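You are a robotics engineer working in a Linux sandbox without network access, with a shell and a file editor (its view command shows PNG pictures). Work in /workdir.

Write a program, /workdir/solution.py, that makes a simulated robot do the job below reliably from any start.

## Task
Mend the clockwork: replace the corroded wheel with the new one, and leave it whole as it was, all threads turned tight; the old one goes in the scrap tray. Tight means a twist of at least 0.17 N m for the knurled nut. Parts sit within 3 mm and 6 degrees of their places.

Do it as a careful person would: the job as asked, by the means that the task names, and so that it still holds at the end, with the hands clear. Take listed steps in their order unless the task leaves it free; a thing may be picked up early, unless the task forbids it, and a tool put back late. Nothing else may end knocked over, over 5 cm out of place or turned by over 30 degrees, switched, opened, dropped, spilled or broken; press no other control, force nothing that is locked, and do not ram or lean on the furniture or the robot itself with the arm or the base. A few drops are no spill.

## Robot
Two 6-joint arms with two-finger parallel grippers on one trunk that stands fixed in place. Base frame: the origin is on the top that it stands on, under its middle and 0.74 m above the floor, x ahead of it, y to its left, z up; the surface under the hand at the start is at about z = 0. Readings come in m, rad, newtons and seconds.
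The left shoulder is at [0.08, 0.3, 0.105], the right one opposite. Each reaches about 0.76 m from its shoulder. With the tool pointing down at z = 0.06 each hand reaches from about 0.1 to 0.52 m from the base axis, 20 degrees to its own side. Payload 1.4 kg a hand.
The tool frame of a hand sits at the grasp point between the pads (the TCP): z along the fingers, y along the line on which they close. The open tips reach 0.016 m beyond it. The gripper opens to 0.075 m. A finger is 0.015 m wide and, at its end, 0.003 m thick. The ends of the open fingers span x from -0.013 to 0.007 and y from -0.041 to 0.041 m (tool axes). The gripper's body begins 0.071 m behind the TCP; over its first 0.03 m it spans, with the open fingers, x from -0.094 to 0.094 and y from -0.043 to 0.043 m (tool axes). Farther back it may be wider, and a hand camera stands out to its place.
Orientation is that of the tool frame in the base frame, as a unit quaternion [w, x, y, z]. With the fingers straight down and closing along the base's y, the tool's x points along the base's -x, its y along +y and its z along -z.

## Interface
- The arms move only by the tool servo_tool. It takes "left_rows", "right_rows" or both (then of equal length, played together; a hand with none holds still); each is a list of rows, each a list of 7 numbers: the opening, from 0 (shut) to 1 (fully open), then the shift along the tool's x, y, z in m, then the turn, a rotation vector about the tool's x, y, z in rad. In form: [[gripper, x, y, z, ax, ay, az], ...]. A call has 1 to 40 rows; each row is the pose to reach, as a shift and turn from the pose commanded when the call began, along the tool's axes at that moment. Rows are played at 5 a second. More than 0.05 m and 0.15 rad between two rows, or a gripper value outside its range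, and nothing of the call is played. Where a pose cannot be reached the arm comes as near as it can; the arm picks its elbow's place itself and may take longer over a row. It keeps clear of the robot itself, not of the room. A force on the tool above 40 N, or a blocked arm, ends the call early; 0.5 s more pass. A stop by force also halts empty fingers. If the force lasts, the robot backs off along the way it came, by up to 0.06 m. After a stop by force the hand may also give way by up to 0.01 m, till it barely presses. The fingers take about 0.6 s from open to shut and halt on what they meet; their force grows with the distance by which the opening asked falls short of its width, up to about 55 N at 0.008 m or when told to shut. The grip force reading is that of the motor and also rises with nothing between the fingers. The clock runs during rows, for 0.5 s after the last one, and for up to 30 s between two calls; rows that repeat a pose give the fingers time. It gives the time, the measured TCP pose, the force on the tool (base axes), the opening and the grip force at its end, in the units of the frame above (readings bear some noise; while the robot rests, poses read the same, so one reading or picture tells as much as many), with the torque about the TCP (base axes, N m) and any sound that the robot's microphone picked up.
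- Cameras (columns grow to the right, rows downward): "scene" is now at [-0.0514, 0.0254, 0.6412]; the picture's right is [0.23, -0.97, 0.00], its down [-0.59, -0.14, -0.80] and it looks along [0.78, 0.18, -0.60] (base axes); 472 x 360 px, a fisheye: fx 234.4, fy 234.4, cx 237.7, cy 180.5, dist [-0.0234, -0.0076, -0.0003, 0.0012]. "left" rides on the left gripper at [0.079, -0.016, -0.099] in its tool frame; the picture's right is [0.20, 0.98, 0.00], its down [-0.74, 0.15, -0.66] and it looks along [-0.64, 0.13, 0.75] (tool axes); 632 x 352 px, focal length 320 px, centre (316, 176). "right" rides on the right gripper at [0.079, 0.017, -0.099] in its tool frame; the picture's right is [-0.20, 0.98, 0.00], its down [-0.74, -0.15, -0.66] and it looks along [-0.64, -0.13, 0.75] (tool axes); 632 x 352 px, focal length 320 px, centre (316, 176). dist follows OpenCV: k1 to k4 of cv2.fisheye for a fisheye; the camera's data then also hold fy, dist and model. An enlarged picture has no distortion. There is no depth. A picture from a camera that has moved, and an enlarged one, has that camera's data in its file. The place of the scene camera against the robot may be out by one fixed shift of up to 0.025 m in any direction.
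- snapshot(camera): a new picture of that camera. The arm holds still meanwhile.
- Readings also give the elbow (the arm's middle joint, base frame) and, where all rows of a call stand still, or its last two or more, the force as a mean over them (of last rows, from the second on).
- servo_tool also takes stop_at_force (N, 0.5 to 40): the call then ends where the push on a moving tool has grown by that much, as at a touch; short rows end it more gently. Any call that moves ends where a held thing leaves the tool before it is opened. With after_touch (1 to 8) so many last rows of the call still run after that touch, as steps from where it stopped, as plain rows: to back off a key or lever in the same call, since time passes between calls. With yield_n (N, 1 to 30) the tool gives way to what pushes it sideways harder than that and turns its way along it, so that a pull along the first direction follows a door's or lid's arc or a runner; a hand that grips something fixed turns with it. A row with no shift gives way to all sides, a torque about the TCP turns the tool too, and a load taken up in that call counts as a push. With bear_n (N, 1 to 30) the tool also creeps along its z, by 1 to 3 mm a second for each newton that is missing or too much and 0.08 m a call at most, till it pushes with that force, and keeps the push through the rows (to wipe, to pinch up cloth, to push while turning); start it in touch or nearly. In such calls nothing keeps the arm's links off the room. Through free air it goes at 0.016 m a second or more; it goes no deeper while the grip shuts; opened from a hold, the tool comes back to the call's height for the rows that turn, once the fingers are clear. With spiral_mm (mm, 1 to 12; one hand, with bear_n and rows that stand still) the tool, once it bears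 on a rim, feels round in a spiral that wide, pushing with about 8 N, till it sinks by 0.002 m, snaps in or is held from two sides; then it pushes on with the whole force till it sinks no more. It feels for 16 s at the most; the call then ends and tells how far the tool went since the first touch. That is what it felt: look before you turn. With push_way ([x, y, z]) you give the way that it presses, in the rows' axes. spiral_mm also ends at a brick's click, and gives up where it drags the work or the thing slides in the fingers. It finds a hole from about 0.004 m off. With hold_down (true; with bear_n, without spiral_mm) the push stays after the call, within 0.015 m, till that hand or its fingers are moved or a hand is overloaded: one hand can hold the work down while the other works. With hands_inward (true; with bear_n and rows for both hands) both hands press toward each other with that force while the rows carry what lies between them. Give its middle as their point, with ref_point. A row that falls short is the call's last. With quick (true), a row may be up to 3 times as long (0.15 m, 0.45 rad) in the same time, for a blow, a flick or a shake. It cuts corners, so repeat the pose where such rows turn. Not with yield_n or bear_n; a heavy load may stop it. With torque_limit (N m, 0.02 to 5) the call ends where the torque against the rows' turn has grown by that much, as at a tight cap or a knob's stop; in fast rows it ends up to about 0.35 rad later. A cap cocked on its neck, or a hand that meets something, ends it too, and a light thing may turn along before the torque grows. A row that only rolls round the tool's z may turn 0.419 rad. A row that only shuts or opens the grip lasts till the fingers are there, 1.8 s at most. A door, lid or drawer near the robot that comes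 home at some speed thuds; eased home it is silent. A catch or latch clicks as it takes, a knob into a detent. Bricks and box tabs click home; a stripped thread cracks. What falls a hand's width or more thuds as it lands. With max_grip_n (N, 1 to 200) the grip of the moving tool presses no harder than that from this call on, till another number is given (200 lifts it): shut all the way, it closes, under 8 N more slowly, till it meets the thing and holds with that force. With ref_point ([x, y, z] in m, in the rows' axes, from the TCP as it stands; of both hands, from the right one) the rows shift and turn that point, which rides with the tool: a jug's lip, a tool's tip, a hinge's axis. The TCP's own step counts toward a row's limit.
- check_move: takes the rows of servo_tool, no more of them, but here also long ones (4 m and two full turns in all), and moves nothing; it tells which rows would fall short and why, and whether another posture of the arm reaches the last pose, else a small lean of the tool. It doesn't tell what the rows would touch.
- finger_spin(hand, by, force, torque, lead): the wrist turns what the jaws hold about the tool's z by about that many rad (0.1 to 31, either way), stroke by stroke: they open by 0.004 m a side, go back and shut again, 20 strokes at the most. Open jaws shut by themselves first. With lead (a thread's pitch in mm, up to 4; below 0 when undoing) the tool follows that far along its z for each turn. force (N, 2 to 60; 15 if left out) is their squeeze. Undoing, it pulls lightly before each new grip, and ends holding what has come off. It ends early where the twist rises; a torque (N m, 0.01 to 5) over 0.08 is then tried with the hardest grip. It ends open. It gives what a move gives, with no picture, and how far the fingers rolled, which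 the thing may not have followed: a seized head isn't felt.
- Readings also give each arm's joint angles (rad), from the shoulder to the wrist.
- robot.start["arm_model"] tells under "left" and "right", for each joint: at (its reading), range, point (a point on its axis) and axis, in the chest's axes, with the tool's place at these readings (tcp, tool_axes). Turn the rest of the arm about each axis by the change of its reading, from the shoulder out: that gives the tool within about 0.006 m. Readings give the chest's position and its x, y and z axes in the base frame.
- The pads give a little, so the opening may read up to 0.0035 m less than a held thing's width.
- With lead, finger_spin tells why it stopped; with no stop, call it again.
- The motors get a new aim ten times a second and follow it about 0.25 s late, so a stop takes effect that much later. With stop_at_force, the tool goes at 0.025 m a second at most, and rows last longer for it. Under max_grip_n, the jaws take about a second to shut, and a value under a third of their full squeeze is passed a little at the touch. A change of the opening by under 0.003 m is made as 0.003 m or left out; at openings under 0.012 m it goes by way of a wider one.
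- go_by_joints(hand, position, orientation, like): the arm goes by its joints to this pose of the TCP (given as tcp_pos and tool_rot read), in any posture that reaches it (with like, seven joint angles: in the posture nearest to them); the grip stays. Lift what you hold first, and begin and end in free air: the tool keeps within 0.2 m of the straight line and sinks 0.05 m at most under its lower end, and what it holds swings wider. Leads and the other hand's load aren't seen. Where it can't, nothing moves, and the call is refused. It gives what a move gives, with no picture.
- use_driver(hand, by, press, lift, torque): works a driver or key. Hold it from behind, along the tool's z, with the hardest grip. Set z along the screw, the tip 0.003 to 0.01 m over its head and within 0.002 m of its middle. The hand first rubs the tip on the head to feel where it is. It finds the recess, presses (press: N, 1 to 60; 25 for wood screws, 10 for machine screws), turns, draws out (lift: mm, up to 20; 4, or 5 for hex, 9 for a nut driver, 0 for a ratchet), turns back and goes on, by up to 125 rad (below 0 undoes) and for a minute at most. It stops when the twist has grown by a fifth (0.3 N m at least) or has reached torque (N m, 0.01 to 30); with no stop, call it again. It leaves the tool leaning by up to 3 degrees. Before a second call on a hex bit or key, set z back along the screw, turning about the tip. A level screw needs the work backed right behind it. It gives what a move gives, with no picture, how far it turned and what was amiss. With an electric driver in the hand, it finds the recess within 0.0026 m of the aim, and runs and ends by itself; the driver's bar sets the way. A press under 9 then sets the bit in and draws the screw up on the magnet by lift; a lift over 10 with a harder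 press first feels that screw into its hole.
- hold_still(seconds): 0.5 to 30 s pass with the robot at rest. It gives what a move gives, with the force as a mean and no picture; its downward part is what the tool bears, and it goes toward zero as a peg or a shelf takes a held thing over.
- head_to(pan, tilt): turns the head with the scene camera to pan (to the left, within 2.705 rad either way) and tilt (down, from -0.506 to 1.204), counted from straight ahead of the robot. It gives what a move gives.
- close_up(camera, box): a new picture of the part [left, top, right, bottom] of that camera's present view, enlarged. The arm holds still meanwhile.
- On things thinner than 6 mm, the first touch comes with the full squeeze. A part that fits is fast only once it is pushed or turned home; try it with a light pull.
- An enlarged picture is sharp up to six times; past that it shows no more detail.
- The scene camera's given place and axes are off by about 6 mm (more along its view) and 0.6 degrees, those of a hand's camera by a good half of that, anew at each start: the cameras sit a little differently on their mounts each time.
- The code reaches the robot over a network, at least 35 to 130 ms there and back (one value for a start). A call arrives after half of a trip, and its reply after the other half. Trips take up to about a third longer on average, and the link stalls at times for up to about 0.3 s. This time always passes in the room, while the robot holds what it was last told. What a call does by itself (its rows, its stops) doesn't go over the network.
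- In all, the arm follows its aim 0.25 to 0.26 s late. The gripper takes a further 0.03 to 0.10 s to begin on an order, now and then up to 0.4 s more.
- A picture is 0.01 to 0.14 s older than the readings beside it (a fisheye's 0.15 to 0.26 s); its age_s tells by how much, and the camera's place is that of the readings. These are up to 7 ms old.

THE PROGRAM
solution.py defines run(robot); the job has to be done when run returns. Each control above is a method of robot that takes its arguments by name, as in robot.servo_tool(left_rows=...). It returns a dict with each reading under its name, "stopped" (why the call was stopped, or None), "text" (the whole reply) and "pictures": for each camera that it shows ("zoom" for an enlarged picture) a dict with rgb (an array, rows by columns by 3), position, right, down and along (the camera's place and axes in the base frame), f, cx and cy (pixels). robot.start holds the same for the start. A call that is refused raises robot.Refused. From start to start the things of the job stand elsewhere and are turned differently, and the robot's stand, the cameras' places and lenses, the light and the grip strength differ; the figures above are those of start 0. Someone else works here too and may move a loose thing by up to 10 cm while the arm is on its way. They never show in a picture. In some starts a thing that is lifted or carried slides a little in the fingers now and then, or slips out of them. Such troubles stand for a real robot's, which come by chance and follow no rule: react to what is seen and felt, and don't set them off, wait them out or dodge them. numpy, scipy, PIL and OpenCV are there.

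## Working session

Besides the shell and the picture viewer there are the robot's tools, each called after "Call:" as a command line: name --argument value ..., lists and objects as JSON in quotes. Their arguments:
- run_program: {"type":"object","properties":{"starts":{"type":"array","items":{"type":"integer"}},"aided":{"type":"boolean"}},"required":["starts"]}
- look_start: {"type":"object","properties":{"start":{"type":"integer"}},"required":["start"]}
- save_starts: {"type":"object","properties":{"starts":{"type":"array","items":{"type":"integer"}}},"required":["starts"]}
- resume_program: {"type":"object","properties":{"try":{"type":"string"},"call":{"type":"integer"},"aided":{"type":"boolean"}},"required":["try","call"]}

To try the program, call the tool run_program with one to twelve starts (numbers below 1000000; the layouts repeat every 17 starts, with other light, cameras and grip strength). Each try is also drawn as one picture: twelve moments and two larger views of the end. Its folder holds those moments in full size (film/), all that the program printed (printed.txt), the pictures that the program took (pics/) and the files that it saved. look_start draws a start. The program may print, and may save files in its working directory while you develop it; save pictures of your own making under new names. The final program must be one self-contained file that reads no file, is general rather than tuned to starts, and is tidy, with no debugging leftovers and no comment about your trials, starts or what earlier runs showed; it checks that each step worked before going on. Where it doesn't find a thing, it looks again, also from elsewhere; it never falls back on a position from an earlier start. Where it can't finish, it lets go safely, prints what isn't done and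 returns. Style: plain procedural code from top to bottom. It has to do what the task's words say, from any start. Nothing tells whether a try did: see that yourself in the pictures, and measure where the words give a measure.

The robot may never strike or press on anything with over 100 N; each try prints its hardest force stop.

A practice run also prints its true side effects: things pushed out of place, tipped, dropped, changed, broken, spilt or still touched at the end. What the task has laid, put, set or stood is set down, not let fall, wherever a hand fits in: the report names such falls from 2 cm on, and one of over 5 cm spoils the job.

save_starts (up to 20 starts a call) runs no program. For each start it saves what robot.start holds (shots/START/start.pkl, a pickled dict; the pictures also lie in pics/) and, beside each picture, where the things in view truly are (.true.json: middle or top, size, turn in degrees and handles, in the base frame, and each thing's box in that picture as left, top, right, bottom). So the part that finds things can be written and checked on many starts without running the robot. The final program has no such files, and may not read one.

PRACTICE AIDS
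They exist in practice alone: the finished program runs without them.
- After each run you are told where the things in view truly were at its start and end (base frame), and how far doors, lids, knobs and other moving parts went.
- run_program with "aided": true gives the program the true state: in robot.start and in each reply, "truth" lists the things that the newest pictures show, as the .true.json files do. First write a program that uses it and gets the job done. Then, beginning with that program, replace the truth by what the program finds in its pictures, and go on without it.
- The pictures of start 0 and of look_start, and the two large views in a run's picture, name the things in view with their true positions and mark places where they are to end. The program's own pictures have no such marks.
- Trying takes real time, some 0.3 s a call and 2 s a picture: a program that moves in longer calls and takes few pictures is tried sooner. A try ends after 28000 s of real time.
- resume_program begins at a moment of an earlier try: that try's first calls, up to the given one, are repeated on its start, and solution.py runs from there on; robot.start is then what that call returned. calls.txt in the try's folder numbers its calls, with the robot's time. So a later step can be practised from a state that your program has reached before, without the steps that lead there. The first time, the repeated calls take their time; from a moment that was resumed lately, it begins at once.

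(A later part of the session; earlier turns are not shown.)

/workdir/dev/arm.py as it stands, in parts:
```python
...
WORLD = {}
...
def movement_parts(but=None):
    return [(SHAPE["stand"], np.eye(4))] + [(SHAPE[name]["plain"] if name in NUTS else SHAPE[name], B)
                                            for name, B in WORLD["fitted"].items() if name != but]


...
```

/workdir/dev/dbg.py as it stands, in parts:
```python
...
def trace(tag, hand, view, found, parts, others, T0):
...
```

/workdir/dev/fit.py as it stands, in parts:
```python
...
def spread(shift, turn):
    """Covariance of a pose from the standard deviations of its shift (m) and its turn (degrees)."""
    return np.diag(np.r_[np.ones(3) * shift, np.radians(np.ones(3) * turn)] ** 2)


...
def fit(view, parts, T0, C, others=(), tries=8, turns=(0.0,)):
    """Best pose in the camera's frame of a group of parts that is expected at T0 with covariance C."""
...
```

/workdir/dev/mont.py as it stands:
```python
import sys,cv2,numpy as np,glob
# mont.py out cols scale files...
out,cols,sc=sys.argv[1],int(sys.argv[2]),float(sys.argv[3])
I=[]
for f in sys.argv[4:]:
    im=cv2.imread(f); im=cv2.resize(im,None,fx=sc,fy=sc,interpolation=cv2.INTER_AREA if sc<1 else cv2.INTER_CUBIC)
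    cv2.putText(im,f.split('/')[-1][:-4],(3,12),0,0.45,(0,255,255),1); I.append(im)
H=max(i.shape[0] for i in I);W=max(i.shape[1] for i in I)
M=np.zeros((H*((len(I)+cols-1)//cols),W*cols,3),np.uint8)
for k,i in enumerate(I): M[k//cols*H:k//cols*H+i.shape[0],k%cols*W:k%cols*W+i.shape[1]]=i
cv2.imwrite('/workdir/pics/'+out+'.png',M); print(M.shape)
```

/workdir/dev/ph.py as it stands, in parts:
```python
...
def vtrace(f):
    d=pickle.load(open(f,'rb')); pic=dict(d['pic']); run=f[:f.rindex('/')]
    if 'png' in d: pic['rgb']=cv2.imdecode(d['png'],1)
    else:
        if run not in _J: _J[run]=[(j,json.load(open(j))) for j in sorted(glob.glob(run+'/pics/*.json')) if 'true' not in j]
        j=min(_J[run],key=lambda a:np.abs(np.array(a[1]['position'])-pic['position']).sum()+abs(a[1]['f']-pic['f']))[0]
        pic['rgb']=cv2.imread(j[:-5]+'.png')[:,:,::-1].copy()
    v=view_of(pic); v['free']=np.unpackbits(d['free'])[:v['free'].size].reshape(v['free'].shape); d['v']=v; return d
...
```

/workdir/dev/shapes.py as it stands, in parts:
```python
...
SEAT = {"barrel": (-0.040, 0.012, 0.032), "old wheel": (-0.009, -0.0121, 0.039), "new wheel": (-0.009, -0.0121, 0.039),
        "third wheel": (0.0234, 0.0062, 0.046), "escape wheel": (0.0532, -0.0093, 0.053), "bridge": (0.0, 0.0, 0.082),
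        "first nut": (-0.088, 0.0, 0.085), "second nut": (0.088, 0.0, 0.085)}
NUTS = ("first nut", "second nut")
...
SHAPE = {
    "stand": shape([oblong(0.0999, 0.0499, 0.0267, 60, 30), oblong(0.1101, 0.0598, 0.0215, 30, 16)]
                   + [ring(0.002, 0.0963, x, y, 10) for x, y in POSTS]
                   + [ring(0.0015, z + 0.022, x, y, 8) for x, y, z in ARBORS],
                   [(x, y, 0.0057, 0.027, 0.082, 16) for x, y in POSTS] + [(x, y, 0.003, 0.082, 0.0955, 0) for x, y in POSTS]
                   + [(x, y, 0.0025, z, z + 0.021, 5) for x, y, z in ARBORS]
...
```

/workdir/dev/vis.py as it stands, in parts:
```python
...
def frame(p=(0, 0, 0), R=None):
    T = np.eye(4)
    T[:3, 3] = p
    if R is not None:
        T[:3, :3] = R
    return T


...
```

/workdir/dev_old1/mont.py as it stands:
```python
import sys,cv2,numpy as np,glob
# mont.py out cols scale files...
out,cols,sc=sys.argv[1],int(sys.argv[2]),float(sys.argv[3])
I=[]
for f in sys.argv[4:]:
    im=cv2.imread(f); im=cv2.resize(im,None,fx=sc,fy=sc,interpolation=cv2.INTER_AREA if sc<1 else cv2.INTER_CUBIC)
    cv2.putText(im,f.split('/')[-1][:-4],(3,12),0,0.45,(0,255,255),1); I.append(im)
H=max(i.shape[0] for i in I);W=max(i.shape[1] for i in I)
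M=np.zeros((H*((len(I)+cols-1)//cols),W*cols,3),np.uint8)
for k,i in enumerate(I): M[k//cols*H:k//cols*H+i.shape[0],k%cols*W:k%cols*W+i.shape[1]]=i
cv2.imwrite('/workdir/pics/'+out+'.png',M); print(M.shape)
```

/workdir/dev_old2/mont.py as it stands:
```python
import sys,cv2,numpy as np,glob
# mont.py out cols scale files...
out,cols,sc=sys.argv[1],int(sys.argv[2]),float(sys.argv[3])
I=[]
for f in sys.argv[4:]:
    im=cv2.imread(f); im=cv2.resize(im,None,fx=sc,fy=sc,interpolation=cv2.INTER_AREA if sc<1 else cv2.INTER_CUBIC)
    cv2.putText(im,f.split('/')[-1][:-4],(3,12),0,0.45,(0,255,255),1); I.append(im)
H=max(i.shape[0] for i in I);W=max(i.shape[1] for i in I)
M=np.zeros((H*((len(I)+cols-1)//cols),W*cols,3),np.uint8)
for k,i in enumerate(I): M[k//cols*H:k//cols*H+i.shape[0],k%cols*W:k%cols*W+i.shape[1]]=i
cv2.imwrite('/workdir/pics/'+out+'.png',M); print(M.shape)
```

View /workdir/pics/m.png

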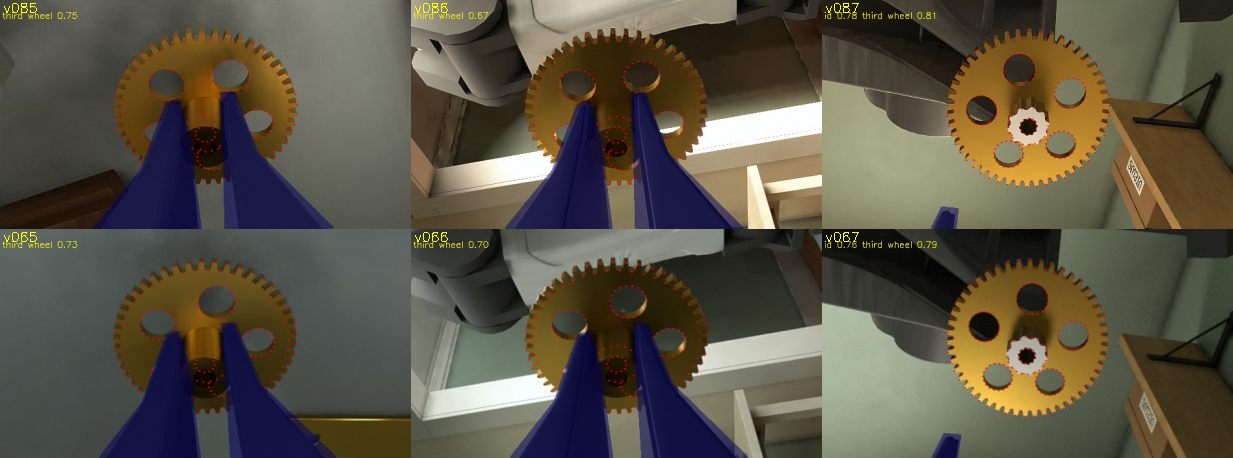

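```bash
cd /workdir/runs; grep -A42 INJECTED 024_start65/trace.txt | grep -v "in reach" | cut -c1-190; echo; grep -A16 INJECTED 024_start66/trace.txt | cut -c1-250
```

```text
[81 179s] INJECTED second nut [0.3667 0.0938 0.1365]
[81 179s] MISHAP second nut the arm was stopped
[92 184s] v023 head stand  s 0.61 n 909 d [-0.1  3.2  0.4] [   0.2    1.7 -178.8]
[92 184s] search second nut last [0.3667 0.0938 0.1365] suspects [[0.199, 0.606], [0.146, 0.66], [0.407, 0.114], [0.254, 0.591], [0.478, 0.134], [0.151, 0.574], [0.385, 0.313], [0.322, 0.599
[96 193s] v024 id 0.74 second nut left s 0.80 n 263 d [ 0.5 -3.1  1.8] [-16.1   0.4  18. ]
[96 193s] found second nut [ 0.3904  0.1084  0.0329 -0.5756 -0.6744  2.0077] stand [ 0.36    0.1916  0.      0.      0.     -1.0811] tray [0.3992 0.428 ]
[97 193s] take second nut left [ 0.0029  0.      0.0202  2.2396 -1.7185 -0.5126] aside -1.91
[99 203s] v025 second nut  s 0.53 n 115 d [-2.5  1.7  2.5] [ 1.2 -1.2 -1.5]
[101 206s] v026 second nut  s 0.58 n 98 d [ 0.  -1.  -0.5] [-0.7  0.6 11.3]
[103 208s] v027 second nut  s 0.70 n 57 d [ 0.6 -1.1 -0.5] [-0.6  0.1  1.1]
[104 209s] MISHAP second nut something is in the way
[106 211s] take second nut left [ 0.0012 -0.      0.0202  2.06   -2.06   -0.3113] aside -1.96
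[108 212s] v028 second nut  s 0.47 n 43 d [  1.3 -11.8  -4.2] [-1.6  1.6  7.6]
[108 212s] MISHAP second nut it is not where it was
[118 220s] v029 head stand  s 0.57 n 909 d [-0.1  3.1  0.1] [   0.2    1.6 -178.8]
[118 220s] search second nut last [0.3904 0.1067 0.0344] suspects [[0.198, 0.606], [0.148, 0.66], [0.406, 0.111], [0.252, 0.591], [0.478, 0.134], [0.386, 0.314], [0.151, 0.574], [0.322, 0.59
[122 229s] v030 id 0.69 second nut left s 0.78 n 265 d [-2.   8.6 26.5] [24.2 -8.3 -0.8]
[122 229s] found second nut [ 0.3841  0.1034  0.0275 -0.0037  0.0132  1.907 ] stand [ 0.36    0.1916  0.      0.      0.     -1.0811] tray [0.3992 0.428 ]
[123 229s] take second nut left [-0.0052  0.      0.0202 -2.7699  1.1473 -0.4186] aside -1.47
[125 238s] v031 second nut  s 0.54 n 156 d [-0.1  2.1 -1.6] [ 1.5  0.1 11. ]
[127 242s] v032 second nut  s 0.64 n 160 d [-1.  -0.2  1. ] [-0.7 -0.8  0.3]
[129 243s] v033 second nut  s 0.66 n 125 d [ 0.6 -1.8  0.3] [ 0.5  0.1 11.1]
[131 245s] v034 second nut  s 0.66 n 69 d [-0.1 -0.   0.1] [0.3 0.2 0.5]
[133 247s] shut on second nut left stand-frame [ 91.  -19.6  47.1] lag [ 0.4  0.5 -0.5] tilt [ 5.9 14.2] q6 -1.30 F [-0.8  2.4  0.1] M [-0.04 -0.01  0.  ] w 0.0236
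[135 249s] v035 second nut  s 0.43 n 182 d [-0.2  1.1 -0.5] [-1.6 -1.2  9.2]
[135 249s] v036 second nut  s 0.43 n 184 d [-0.2  1.1 -0.6] [-1.7 -1.1  9.3]
[135 249s] v037 second nut  s 0.43 n 184 d [-0.2  1.1 -0.6] [-1.7 -1.1  9.3]
[138 259s] v038 second nut  s 0.84 n 184 d [-0.   0.1 -0.2] [-0.1  0.   0.1]
[140 263s] down left stand-frame [  69.9 -117.5   20.3] lag [ 0.4 -0.5  3.6] tilt [ 0.6 15. ] q6 -0.67 F [-1.8  2.3  3.2] M [-0.06  0.1   0.04] w 0.0236
[141 264s] down left stand-frame [  69.6 -116.7   20.5] lag [1.  0.  6.9] tilt [ 0.6 15. ] q6 -0.67 F [ 0.5 -0.9  4.8] M [-0.05  0.09  0.02] w 0.0236
[145 266s] v039 second nut  s 0.77 n 260 d [-0.7  0.1  0.9] [-0.  -0.9 -0.1]
[145 266s] set down second nut [0.2905 0.0742 0.0007 0.0189 0.0009 2.9112]
[145 266s] ===== take_off bridge
[147 269s] take bridge left [-0.002  -0.      0.0225  2.2214 -2.2214 -0.    ] aside 0.84
[149 271s] v040 stand left s 0.34 n 666 d [0.5 0.1 0.4] [ 0.1 -0.1 -0.1]
[149 271s] MISHAP bridge the stand is not where it was
[159 278s] v041 head stand  s 0.46 n 909 d [0.  2.3 0.6] [ -0.5   0.  178.9]

[47 97s] INJECTED first nut [0.1551 0.1085 0.1427]
[47 97s] MISHAP first nut the arm was stopped
[58 102s] v013 head stand  s 0.68 n 847 d [ 1.7 -0.5 -0.2] [ -0.1  -0.6 179.2]
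[58 102s] search first nut last [0.1551 0.1085 0.1427] suspects [[0.103, 0.217], [0.142, 0.105]]
[59 102s] check_move every row is in reach
[64 121s] v014 stand right s 0.59 n 741 d [ 5.8 -1.5  1.9] [-0.4 -0.5 -0.2]
[65 121s] check_move every row is in reach
[69 133s] check_move every row is in reach
[71 136s] MISHAP first nut it is nowhere to be seen
[81 144s] v015 head stand  s 0.67 n 852 d [-2.4  1.4 -0.1] [ -0.1  -0.6 179.1]
[81 144s] search first nut last [0.1551 0.1085 0.1427] suspects [[0.103, 0.217], [0.142, 0.105], [0.23, 0.61], [0.095, 0.657]]
[82 144s] check_move left hand would fall short: row 8 (row 8: joint 6 at its end (1 is at the shoulder); short by 0.033 m and 2.897 rad; another posture of the arm reaches the last pose)
[83 144s] check_move every row is in reach
[87 159s] check_move every row is in reach
[90 163s] v016 id 0.36 first nut right s 0.54 n 267 d [ 3.7 -1.5 45.7] [ -9.9 -67.9 -10.8]
[92 174s] check_move every row is in reach
[95 176s] v017 id 0.26 first nut left s 0.28 n 261 d [-1.1 -2.3 19. ] [-23.2  11.1  15. ]
```

```bash
cd /workdir/runs; python3 ../dev/mont.py m 4 0.52 024_start65/v0{24,27,28,30,34,35,40}.jpg 024_start66/v016.jpg $(ls 024_start66/pics/*zoom.png | sed -n '16,19p')
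```

```text
(735, 1316, 3)
```

View /workdir/pics/m.png

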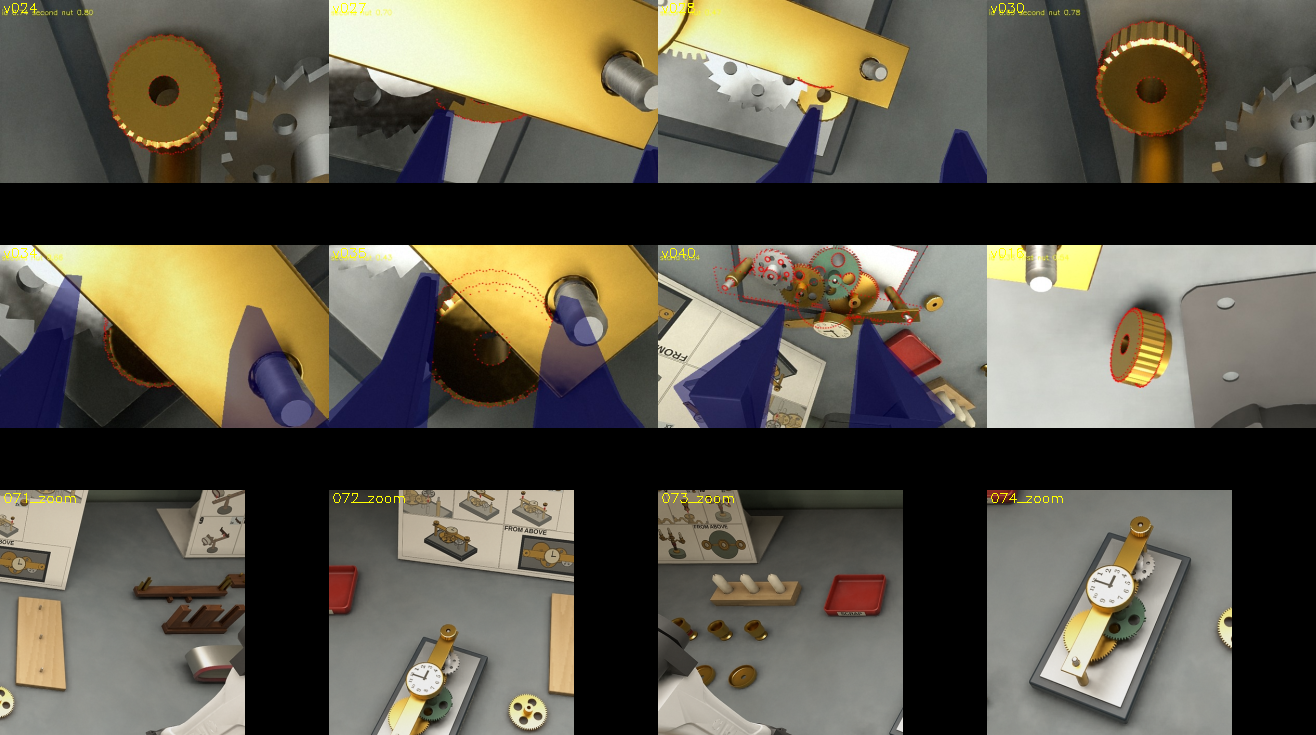

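```bash
cd /workdir/runs; grep -B9 "no way there" 024_start60/trace.txt | cut -c1-260; echo; grep -B7 -E "fell short|in the way" 024_start62/trace.txt | cut -c1-220; echo; grep -A14 "INJECTED old" 024_start64/trace.txt | grep -v "in reach"| cut -c1-170;  grep -B7 "MISHAP second nut it is not" 024_start64/trace.txt | cut -c1-170
```

```text
[413 457s] check_move every row is in reach
[415 463s] v144 id 0.83 bridge left s 0.87 n 181 d [ 0.8 -2.5  4.5] [-1.9  7.1  2.6]
[415 463s] found bridge [ 0.1236  0.1565  0.0034  0.0765  0.0133 -2.5732] stand [ 0.2992  0.3023  0.     -0.     -0.     -1.6292] tray [0.46   0.5264]
[416 463s] check_move every row is in reach
[416 463s] take bridge left [-0.002  -0.      0.0225  2.2214 -2.2214  0.    ] aside 0.15
[418 478s] v145 bridge  s 0.86 n 208 d [-0.8  0.7 -1.1] [ 1.4 -4.1 -1.5]
[420 480s] v146 bridge  s 0.87 n 210 d [ 0.6  0.1 -0.1] [-0.3 -0.3 -0.1]
[422 481s] v147 bridge  s 0.84 n 204 d [ 0.  -0.2 -0.1] [-0.2 -0.   0.1]
[423 482s] servo_tool left hand out of reach, approached as far as the arm can: row 2 (row 2: the arm would meet the robot's body; short by 0.006 m and 0.0 rad)
[423 482s] MISHAP bridge it found no way there; nothing moved

[245 355s] v063 id 0.72 old wheel right s 0.77 n 252 d [ 0.2  3.7 24.5] [162.7 -59.1   0.7]
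[246 355s] v064 old wheel  s 0.74 n 253 d [-0.2  0.3 -0.1] [0.  0.1 0.1]
[248 360s] v065 old wheel  s 0.76 n 245 d [ 0.4 -0.8 -0. ] [-0.1  0.1 -0.1]
[250 361s] v066 old wheel  s 0.81 n 223 d [-0.3 -0.5  0.5] [-0.1  0.1 -0. ]
[252 362s] v067 old wheel  s 0.78 n 201 d [ 1.  -0.6 -0.2] [-0.1 -0.   0. ]
[253 364s] shut on old wheel right stand-frame [ 83.6  38.6 215.1] lag [-1.   0.   0.9] tilt [10.2 56.4] q6 -0.01 F [-0.1 -0.5  0.3] M [-0.02 -0.02  0.03] w 0.0126
[255 366s] servo_tool left hand out of reach, approached as far as the arm can: row 3 (row 3: joint 5 at its end (1 is at the shoulder); short by 0.006 m and 0.0 rad)
[256 367s] MISHAP old wheel the arm fell short
--
[603 627s] thread first nut above -1.7 off 1.6 [ 0.3 -1.3] [-0.5 -0.1 -0. ] lag [-6.1 13.2 -1.8]
[605 628s] v224 first nut  s 0.76 n 186 d [-0.  0. -0.] [0.1 0.1 0.1]
[606 628s] v225 stand left s 0.73 n 193 d [ 0.1 -0.   0.2] [ 0. -0. -0.]
[606 628s] thread first nut above -2.1 off 1.2 [ 0.1 -1. ] [-0.3 -0.  -0. ] lag [-6.4 13.6 -2.1]
[608 630s] v226 first nut  s 0.77 n 186 d [-0. -0.  0.] [-0.  0.  0.]
[609 630s] v227 stand left s 0.74 n 189 d [-0.  0.  0.] [-0.  0.  0.]
[609 630s] thread first nut above -2.1 off 1.2 [ 0.1 -1. ] [-0.3 -0.  -0. ] lag [-6.5 14.2 -2.1]
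[610 631s] MISHAP first nut something is in the way

[272 391s] INJECTED old wheel [0.468  0.3014 0.1445]
[272 391s] MISHAP old wheel the arm was stopped
[283 396s] v066 head stand  s 0.67 n 571 d [-0.8  1.4  0. ] [   0.7   -0.5 -179.8]
[283 396s] search old wheel last [0.468  0.3014 0.1445] suspects [[0.479, 0.154], [0.452, 0.204], [0.423, 0.148], [0.511, 0.353], [0.494, 0.1], [0.438, 0.094], [0.49, 0.2
[287 403s] v067 id 0.25 old wheel left s 0.33 n 71 d [ -4.  -17.  -12.2] [139.3 -31.7   3.8]
[288 403s] v068 id 0.20 old wheel left s 0.23 n 146 d [  6.3 -13.    7.7] [-131.1  119.7   -0.4]
[289 403s] v069 id 0.18 old wheel left s 0.21 n 230 d [-10.2   1.2 -12.2] [10.3 30.4 33.7]
[293 411s] v070 id 0.65 old wheel left s 0.74 n 234 d [ 0.  -1.9 -1.7] [ 0.5 -2.2 97.9]
[293 411s] found old wheel [ 0.502   0.3547  0.0231 -3.1034 -0.4573  0.0134] stand [ 0.4212  0.16    0.      0.      0.     -1.5357] tray [0.4568 0.5472]
[294 411s] take old wheel left [-0.002   0.      0.0098  0.      0.      3.1416] aside 0.17
[296 416s] v071 old wheel  s 0.59 n 158 d [ 1.8  1.2 -2.4] [ 0.1 -0.2 89.8]
[298 419s] v072 old wheel  s 0.04 n 237 d [-0.2 -4.1 -0.8] [ 2.3 -1.1 53.6]
[106 207s] v025 id 0.16 second nut left s 0.22 n 228 d [-10.9  -7.9  22.6] [-16.1 158.2 -17.5]
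[107 207s] check_move every row is in reach
[110 215s] v026 id 0.49 second nut left s 0.52 n 296 d [ 0.7  0.4 13.1] [-2.6 -2.2  4.4]
[110 215s] found second nut [ 0.527   0.2498  0.0712 -0.9001 -0.7042  1.7869] stand [ 0.4212  0.16    0.      0.      0.     -1.5357] tray [0.4568 0.5472]
[111 215s] check_move every row is in reach
[111 215s] take second nut left [-0.0052 -0.      0.0202  2.3311  1.7888  0.3523] aside 0.22
[113 224s] v027 second nut  s 0.48 n 195 d [-10.   -1.7 -18.9] [0.2 2.2 4.4]
[113 224s] MISHAP second nut it is not where it was
```

```bash
cd /workdir/runs; grep -B45 "in the way" 024_start62/trace.txt | grep -E "thread|take|shut" | cut -c1-140; grep -A60 "INJECTED old" 024_start64/trace.txt | sed -n '15,60p' | grep -v "in reach"| cut -c1-150 | head -36; for d in 023_* 024_*; do grep thread $d/trace.txt | awk '{k=$4 $5; if($4=="bridge")k=$4; if(k!=p&&p!=""){printf "%s:%d ",substr(p,1,3),n; n=0} p=k;n++} END{if(n)printf "%s:%d",substr(p,1,3),n; print ""}'; done
```

```text
[556 600s] thread first nut above -0.4 off 0.4 [0.2 0.3] [ 0. -0. -0.] lag [-4.2 -0.6  9.1]
[559 601s] thread first nut above -0.8 off 0.1 [0.1 0. ] [ 0. -0. -0.] lag [-4.5 -0.5 10.6]
[566 607s] thread first nut above -0.6 off 1.3 [-0.6 -1.1] [ 0.  -0.1 -0. ] lag [ 0.5  0.4 -0.8]
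[573 612s] thread first nut above -1.5 off 1.3 [ 0.4 -1.3] [-0. -0. -0.] lag [-2.   3.4 -1.6]
[579 615s] thread first nut above -1.9 off 1.7 [ 0.5 -1.4] [-0.2 -0.2 -0. ] lag [-3.4  6.6 -1.8]
[582 617s] thread first nut above -2.0 off 1.7 [ 0.3 -1.4] [-0.6 -0.3 -0. ] lag [-3.9  7.5 -1.9]
[585 618s] thread first nut above -1.7 off 1.4 [ 0.2 -1.2] [-0.4 -0.1 -0. ] lag [-4.2  8.2 -1.8]
[588 620s] thread first nut above -1.8 off 1.8 [ 0.2 -1.8] [-0.1 -0.  -0. ] lag [-4.1  9.4 -1.7]
[591 621s] thread first nut above -2.0 off 1.4 [ 0.5 -1.2] [-0.2 -0.  -0. ] lag [-4.6 10.2 -1.9]
[594 623s] thread first nut above -2.1 off 1.4 [ 0.5 -1.2] [-0.3 -0.  -0. ] lag [-5.  10.9 -1.9]
[597 624s] thread first nut above -2.0 off 1.7 [ 0.4 -1.4] [-0.5 -0.2 -0. ] lag [-5.2 11.6 -1.9]
[600 625s] thread first nut above -1.9 off 1.7 [ 0.5 -1.4] [-0.4 -0.2 -0. ] lag [-5.7 12.3 -1.8]
[603 627s] thread first nut above -1.7 off 1.6 [ 0.3 -1.3] [-0.5 -0.1 -0. ] lag [-6.1 13.2 -1.8]
[606 628s] thread first nut above -2.1 off 1.2 [ 0.1 -1. ] [-0.3 -0.  -0. ] lag [-6.4 13.6 -2.1]
[609 630s] thread first nut above -2.1 off 1.2 [ 0.1 -1. ] [-0.3 -0.  -0. ] lag [-6.5 14.2 -2.1]
[298 419s] v072 old wheel  s 0.04 n 237 d [-0.2 -4.1 -0.8] [ 2.3 -1.1 53.6]
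[298 419s] MISHAP old wheel it is not where it was
[309 425s] v073 head stand  s 0.67 n 571 d [-0.8  1.4  0. ] [   0.7   -0.5 -179.8]
[309 425s] search old wheel last [0.5041 0.3541 0.0255] suspects [[0.479, 0.154], [0.452, 0.204], [0.423, 0.148], [0.409, 0.366], [0.494, 0.1], [0.438
[313 430s] v074 id 0.70 old wheel left s 0.77 n 240 d [0.7 0.7 1.7] [-1.2  0.  62.5]
[313 430s] found old wheel [ 0.4053  0.3594  0.024  -3.0962 -0.4539  0.0151] stand [ 0.4212  0.16    0.      0.      0.     -1.5357] tray [0.4568 0.54
[314 430s] take old wheel left [-0.002  -0.      0.0098 -0.     -0.     -3.1416] aside 0.12
[316 434s] v075 old wheel  s 0.65 n 221 d [-0.1  0.3 -0.2] [-0.1 -0.2 -0.2]
[318 436s] v076 old wheel  s 0.76 n 237 d [ 0.6  0.3 -0.1] [-0.3  0.1  0.2]
[320 437s] v077 old wheel  s 0.78 n 224 d [ 0.1 -0.6 -0.4] [-0.  -0.  -0.2]
[322 438s] v078 old wheel  s 0.76 n 205 d [ 0. -0. -0.] [ 0. -0. -0.]
[326 441s] shut on old wheel left stand-frame [-200.1  -11.    34.1] lag [ 2.7  2.9 -1. ] tilt [-0.1  0.2] q6 0.14 F [1.9 0.  0.1] M [-0.02 -0.03 -0.0
[328 443s] v079 old wheel  s 0.74 n 177 d [-0.3  0.  -0.2] [ 0.3  0.  -0.4]
[332 449s] v080 old wheel  s 0.66 n 176 d [0.1 0.  0.3] [ 0.   0.1 -0.1]
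[335 453s] v081 id 0.32 old wheel right s 0.35 n 222 d [ 1.4 -0.6 -1.9] [ -4.8   0.8 172.8]
[336 453s] v082 id 0.15 old wheel right s 0.17 n 209 d [-2.5  5.8 23.6] [ 130.7 -119.2  -11. ]
[337 453s] v083 id 0.68 old wheel right s 0.75 n 211 d [-43.2 -13.8  31.8] [ 106.1 -102.1   16.5]
[338 453s] v084 old wheel  s 0.70 n 230 d [ 0.2 -0.  -0.2] [-0.  -0.1  0. ]
[340 463s] v085 old wheel  s 0.70 n 244 d [-2.  -0.8 -0.3] [ 0.   0.6 -0.4]
[342 464s] v086 old wheel  s 0.78 n 226 d [-0.8 -0.2 -0.2] [-0.1  0.5 -0.2]
[344 466s] v087 old wheel  s 0.75 n 211 d [ 0.3 -0.4 -0.5] [-0.1  0.3 -0.3]
[347 468s] shut on old wheel right stand-frame [ 172.4 -235.1  231.5] lag [ 0.3 -0.6 -1.6] tilt [ 8.7 56.5] q6 0.05 F [ 1.  -1.1 -1. ] M [ 0.02 -0.09 
[352 477s] v088 old wheel  s 0.83 n 174 d [ 0.1 -0.2  1.2] [-0.   0.1 -0.2]
[354 479s] v089 old wheel  s 0.84 n 174 d [0.  0.  0.1] [ 0.  -0.1 -0. ]
[356 482s] down right stand-frame [ 285.  -103.5   27.4] lag [ 1.2 -0.2  3.6] tilt [-0.1 -0.2] q6 -0.35 F [2.2 2.6 5.2] M [ 0.    0.01 -0.03] w 0.0128
[357 483s] down right stand-frame [ 284.6 -103.6   27.2] lag [1.1 0.2 6.4] tilt [-0.1 -0.1] q6 -0.35 F [0.7 1.1 6.4] M [ 0.   -0.01 -0.02] w 0.0128
[361 486s] v090 old wheel  s 0.86 n 224 d [1.2 0.3 0.6] [ 1.   1.9 -0.2]
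[361 486s] set down old wheel [ 0.3279 -0.1279 -0.      0.0547  0.0043 -2.2269]
[364 491s] check_move left hand would fall short: row 11 (row 11: joint 4 at its end (1 is at the shoulder); short by 0.058 m and 4.451 rad; another p
[365 491s] take old wheel left [ 0.0041  0.      0.0298  1.0944 -2.6421 -0.1654] aside -0.43
[367 497s] v091 old wheel  s 0.24 n 47 d [-8.5 10.4  5.6] [ 0.3  3.8 58.9]
[367 497s] MISHAP old wheel it is not where it was
[377 505s] v092 head stand  s 0.67 n 571 d [-0.9  1.4  0.1] [   0.7   -0.5 -179.8]
[377 505s] search old wheel last [ 0.3279 -0.1279 -0.    ] suspects [[0.479, 0.154], [0.332, -0.127], [0.452, 0.204], [0.223, 0.66], [0.423, 0.148], [
[381 512s] v093 id 0.80 old wheel right s 0.84 n 251 d [ 0.7  3.5 26.7] [-170.5   41.5    5.2]
[381 512s] found old wheel [ 0.3359 -0.1293  0.0016  0.0032 -0.0504  0.914 ] stand [ 0.4212  0.16    0.      0.      0.     -1.5357] tray [0.4568 0.54
new:5 thi:4 esc:4 bri:4 fir:4 sec:5
new:5 thi:4 esc:11 bri:5 fir:5 sec:13
new:5 thi:4 esc:5 bri:10
new:5 thi:6 esc:5 bri:6 fir:5 sec:5
new:5 thi:4 esc:5 bri:6 fir:6 sec:6
new:5 thi:5 esc:5 bri:5 fir:10 sec:5

new:4 thi:4 esc:5 bri:6 fir:5 sec:4
new:11 thi:5 esc:7 bri:5 fir:7 sec:8
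new:5 thi:5 esc:5 bri:5 fir:6 sec:5
new:4 thi:5 esc:4 bri:6 fir:5 sec:5
new:12 thi:5 esc:4 bri:6 fir:32 sec:13
new:6
new:4 thi:5 esc:7 bri:7 fir:4 sec:5
```

```bash
cd /workdir/runs; p(){ grep "thread $2" $1/trace.txt | head -${3:-14} | sed 's/.*above//; s/\] \[.*\] lag/] lag/' | tr -s ' ' | paste -sd'|' ; echo; }; p 024_start62 first 12; p 024_start62 second; p 024_start62 new; p 024_start60 new; p 023_start52 escape; p 023_start52 second;  p 023_start53 bridge; p 023_start56 first
```

```text
 12.1 off 1.0 [-0.7 -0.8] lag [0.7 1.1 1.1]| 5.6 off 0.4 [-0.4 0. ] lag [ 0.8 0.8 -0.1]| 0.9 off 0.7 [0.1 0.7] lag [-0.9 0.7 -1.1]| -0.7 off 1.3 [-1. 0.9] lag [-0. 0.4 1.2]| -0.3 off 1.3 [-0.7 0.9] lag [ 3.6 -2.6 1.3]| -0.4 off 0.9 [0.7 0.5] lag [-2.9 -0.1 1.6]| -0.6 off 0.7 [0.5 0.4] lag [-3.3 -0.4 5.3]| -0.7 off 0.7 [0.5 0.5] lag [-3.8 -0.6 9.1]| -0.4 off 0.4 [0.2 0.3] lag [-4.2 -0.6 9.1]| -0.8 off 0.1 [0.1 0. ] lag [-4.5 -0.5 10.6]| -0.6 off 1.3 [-0.6 -1.1] lag [ 0.5 0.4 -0.8]| -1.5 off 1.3 [ 0.4 -1.3] lag [-2. 3.4 -1.6]

 10.2 off 1.8 [1. 1.5] lag [-1. -1.5 -0.9]| 4.3 off 0.7 [-0.5 -0.6] lag [-2. 0.5 -1.7]| 1.1 off 0.7 [-0.7 0. ] lag [ 2.3 -3.1 -0.8]| 0.9 off 1.0 [-1. 0.] lag [ 2.9 -3.2 3. ]| 1.1 off 0.5 [-0.4 -0.4] lag [ 4.2 -1.4 3.1]| 1.0 off 0.8 [-0.6 -0.2] lag [ 4.6 -1.3 7. ]| 1.1 off 0.6 [-0.2 -0.4] lag [ 4.6 -0.2 6.8]| 1.1 off 0.5 [-0.1 -0.3] lag [4.5 0.2 8.6]| 1.4 off 2.3 [1.7 1.4] lag [-0.3 -0.5 -2.4]| 0.6 off 0.6 [-0.6 -0. ] lag [ 1.4 -1.7 -3.1]| -2.3 off 1.1 [ 0.2 -1. ] lag [ 1.4 -0.8 -2. ]| -2.3 off 0.6 [-0.1 -0.6] lag [ 0.8 0.8 -2. ]| -3.9 off 0.9 [-0.3 -0.9] lag [1. 1.4 0.3]

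 11.2 off 3.1 [-1.7 -2.6] lag [0.8 1.5 0. ]| 5.1 off 0.6 [0.4 0.4] lag [ 0.5 1.5 -1. ]| 2.7 off 0.8 [0.4 0.6] lag [1. 0.5 0.6]| 0.4 off 0.9 [0.2 0.9] lag [0.9 0.4 2.3]| 0.3 off 0.7 [0.4 0.5] lag [ 0.1 -2.2 2.1]| 0.2 off 0.7 [0.3 0.6] lag [-0.3 -2.4 6.1]| 0.3 off 0.2 [0.2 0. ] lag [-1.6 -3.8 5.8]| 0.4 off 0.5 [0.3 0.3] lag [-1.5 -3.6 7.6]| 3.3 off 0.5 [-0.5 -0.1] lag [-2.3 -1.6 -1. ]| 0.3 off 2.5 [-1.8 -1.7] lag [-1. -0.6 -0. ]| -0.9 off 0.4 [-0.4 -0.2] lag [ 0. -0.3 -1. ]| -3.6 off 0.7 [-0.7 0. ] lag [ 0.4 -0.3 0.3]

 11.0 off 1.6 [-1. -1.3] lag [ 0.8 1.1 -0.1]| 5.2 off 0.6 [-0. -0.6] lag [ 0.1 0.7 -1. ]| 2.1 off 0.3 [ 0.2 -0.2] lag [-0.5 1.5 -0.2]| -1.9 off 0.2 [-0. 0.2] lag [-0.2 1. -0.1]| -6.5 off 0.1 [-0.1 -0. ] lag [-0.2 0.9 -0.7]

 8.1 off 0.5 [-0.2 0.5] lag [ 0.1 -0.5 -3.1]| 1.7 off 0.4 [0.3 0.1] lag [-0.8 0.6 -3.5]| 1.3 off 0.6 [-0.3 -0.5] lag [-1.1 0.9 -0.5]| 1.4 off 0.3 [-0.3 -0.1] lag [-1.3 0.4 3.3]| 1.1 off 0.2 [-0.2 -0.1] lag [-0.9 0.6 7.3]| 1.1 off 0.8 [-0.5 -0.3] lag [-0.4 0.4 7.4]| 1.0 off 0.9 [-0.6 -0.4] lag [0.3 0.3 9.6]| 1.7 off 0.2 [-0.2 0.1] lag [-0.5 1.9 -1.5]| 0.1 off 1.4 [-1. 1.] lag [0.1 0.6 1.4]| -0.9 off 0.4 [-0.2 0.3] lag [0.4 0.4 0.4]| -5.4 off 1.0 [0.3 1. ] lag [-0.1 -0.2 -0. ]

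 10.3 off 9.2 [-7.8 3.4] lag [ 5.9 -3. -0.2]| 3.7 off 0.6 [0.1 0.6] lag [ 4.7 -2.8 -2.2]| 0.4 off 3.8 [ 3.1 -1.9] lag [ 2.3 -1.3 -2. ]| 2.4 off 0.6 [-0.5 0.3] lag [ 2.4 -1.4 -0.7]| 0.6 off 0.8 [0.8 0.1] lag [ 2. -1.7 1.2]| 0.3 off 0.6 [0.5 0.2] lag [ 1.5 -1.9 4.8]| 0.6 off 1.0 [ 1. -0.2] lag [ 0.3 -0.4 5.1]| 0.5 off 1.1 [ 1.1 -0.3] lag [-0.3 0.4 7.4]| 4.0 off 9.9 [-7. 6.7] lag [ 5.6 -4.6 0.1]| 4.2 off 0.7 [0.3 0.6] lag [ 1.4 -1.1 0.6]| 1.6 off 1.0 [ 1. -0.1] lag [ 1.2 -1. 1.8]| 0.3 off 1.1 [-0.9 0.6] lag [ 0.2 -1.1 0.3]| -3.3 off 1.0 [-0.8 -0.3] lag [ 2.2 -1.7 -3.4]

 5.6 off 3.2 [-1.7 -2.4] lag [ 1.7 1. -5. ]| 5.1 off 0.5 [-0.1 0.3] lag [ 1.7 1.1 -3.5]| 1.7 off 1.1 [-0.7 0.6] lag [ 1.2 1.2 -3.1]| 0.5 off 1.5 [0.4 1.2] lag [ 1.5 -0.2 -4.4]| 1.3 off 0.9 [-0.1 0.8] lag [ 0.2 -0.1 -4.2]| 3.7 off 1.2 [-1.1 -0. ] lag [ 0. 0. -2.2]| 1.2 off 0.5 [-0. -0.4] lag [-0.7 -0.3 -4.3]| -0.3 off 2.3 [-2. -0.5] lag [ 0.8 -0.5 -1.7]| -1.7 off 0.7 [0.5 0.3] lag [ 1. 0.5 -3.8]| -3.9 off 0.9 [0.6 0.1] lag [ 0.9 0.3 -2.2]

 10.3 off 0.2 [-0.2 -0.1] lag [ 0.5 0.4 -0.5]| 6.2 off 0.3 [-0. -0.3] lag [0.6 0.6 1.1]| 1.2 off 0.3 [-0.3 0. ] lag [-0.4 -0.4 0.4]| 1.1 off 0.3 [-0.3 -0.1] lag [ 0.1 -0.4 4.1]| 1.3 off 0.5 [-0.3 -0.2] lag [ 0.1 -0.4 8. ]| 1.3 off 0.5 [-0.3 -0.2] lag [ 0.3 -0.4 7.9]| 1.2 off 0.6 [-0.3 -0.4] lag [ 0.4 -0.7 9.8]| 1.8 off 0.8 [-0.7 -0.2] lag [-0.4 -0.5 -0.8]| -1.4 off 0.3 [-0.2 -0.1] lag [-0.2 -0.8 -0.1]| -3.8 off 0.2 [-0.2 -0.1] lag [ 0.1 -0.8 1.5]
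```

```bash
cd /workdir/dev; export OMP_NUM_THREADS=1 OPENBLAS_NUM_THREADS=1; cat > t_aud.py <<'E'
from ph import *
import re
for run in sorted(glob.glob('/workdir/runs/02[34]_*')):
    L=re.findall(r'(v\d+) head stand',open(run+'/trace.txt').read()); o=[]
    for v in L[:1]+L[1:][-1:]:
        d=vtrace(f'{run}/{v}.pkl'); WORLD.update(d['WORLD']); T=d['found']['pose']; s='%.2f:'%d['found']['score']
        for name,B in WORLD['fitted'].items():
            if name=='barrel': continue
            part=SHAPE[name]['plain'] if name in NUTS else SHAPE[name]
            f=fit(d['v'],[(part,np.eye(4))],T@B,spread(0.0006,(1,1,2)),[(p,T@Q) for p,Q in movement_parts(name)[1:]],2,SHAPE[name]['turns'])
            s+=' %s%.2f'%(name[0]+name[-1],f['score'])
        miss=[n for n in SEAT if n not in WORLD['fitted'] and not(n=='new wheel' and 'old wheel' in WORLD['fitted'] or n=='old wheel' and 'new wheel' in WORLD['fitted'])]
        for name in miss:
            part=SHAPE[name]['plain'] if name in NUTS else SHAPE[name]
            f=fit(d['v'],[(part,np.eye(4))],T@frame(SEAT[name]),spread(0.0006,(1,1,2)),[(p,T@Q) for p,Q in movement_parts(name)[1:]],2,SHAPE[name]['turns'])
            s+=' !%s%.2f'%(name[0]+name[-1],f['score'])
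        o.append(s)
    print(run[-2:],' || '.join(o))
E
python3 t_aud.py
```

```text
51 0.68: ol0.66 tl0.56 el0.63 be0.80 ft0.76 st0.69 || 0.70: nl0.65 tl0.59 !el0.13 !be0.09 !ft0.06 !st0.08
52 0.67: ol0.63 tl0.50 el0.57 be0.83 ft0.80 st0.76
53 0.66: ol0.68 tl0.44 el0.54 be0.82 ft0.74 st0.79 || 0.69: nl0.59 !tl0.09 !el0.05 !be0.16 !ft0.09 !st0.07
54 0.68: ol0.61 tl0.60 el0.63 be0.76 ft0.67 st0.63
55 0.64: ol0.59 tl0.49 el0.47 be0.78 ft0.74 st0.77 || 0.60: nl0.56 tl0.59 el0.59 !be0.22 !ft0.05 !st0.08
56 0.66: ol0.53 tl0.49 el0.60 be0.82 ft0.78 st0.70 || 0.69: !ol0.09 !nl0.09 !tl0.09 !el0.09 !be0.08 !ft0.04 !st0.06
57 0.66: ol0.66 tl0.37 el0.58 be0.81 ft0.66 st0.65 || 0.67: ol0.66 tl0.32 el0.58 be0.81 st0.71 !ft0.21
58 0.66: ol0.73 tl0.52 el0.61 be0.76 ft0.73 st0.73 || 0.73: nl0.69 !tl0.11 !el0.06 !be0.08 !ft0.09 !st0.10
59 0.66: ol0.50 tl0.62 el0.57 be0.80 ft0.64 st0.80 || 0.61: nl0.54 !tl0.08 !el0.10 !be0.10 !ft0.12 !st0.08
60 0.66: ol0.70 tl0.51 el0.53 be0.82 ft0.83 st0.71 || 0.64: nl0.61 tl0.45 el0.53 be0.78 ft0.81 !st0.09
61 0.62: ol0.61 tl0.30 el0.58 be0.74 ft0.63 st0.69 || 0.64: nl0.62 tl0.57 !el0.08 !be0.14 !ft0.15 !st0.07
62 0.71: ol0.64 tl0.43 el0.76 be0.78 ft0.72 st0.70 || 0.69: nl0.57 tl0.42 el0.80 be0.73 ft0.72 !st0.10
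63 0.68: ol0.67 tl0.53 el0.57 be0.81 ft0.75 st0.72 || 0.69: nl0.59 !tl0.08 !el0.04 !be0.18 !ft0.08 !st0.04
64 0.66: ol0.60 tl0.57 el0.47 be0.86 ft0.79 st0.81 || 0.67: !ol0.08 !nl0.08 !tl0.10 !el0.06 !be0.04 !ft0.05 !st0.06
65 0.63: ol0.59 tl0.47 el0.47 be0.86 ft0.75 st0.78 || 0.46: ol0.73 tl0.52 el0.56 be0.13 !ft0.13 !st0.12
66 0.69: ol0.70 tl0.00 el0.59 be0.80 ft0.76 st0.75 || 0.67: ol0.69 tl0.00 el0.61 be0.77 st0.75 !ft0.20
67 0.65: ol0.58 tl0.52 el0.62 be0.82 ft0.61 st0.68 || 0.72: ol0.64 !tl0.08 !el0.05 !be0.13 !ft0.14 !st0.11
```

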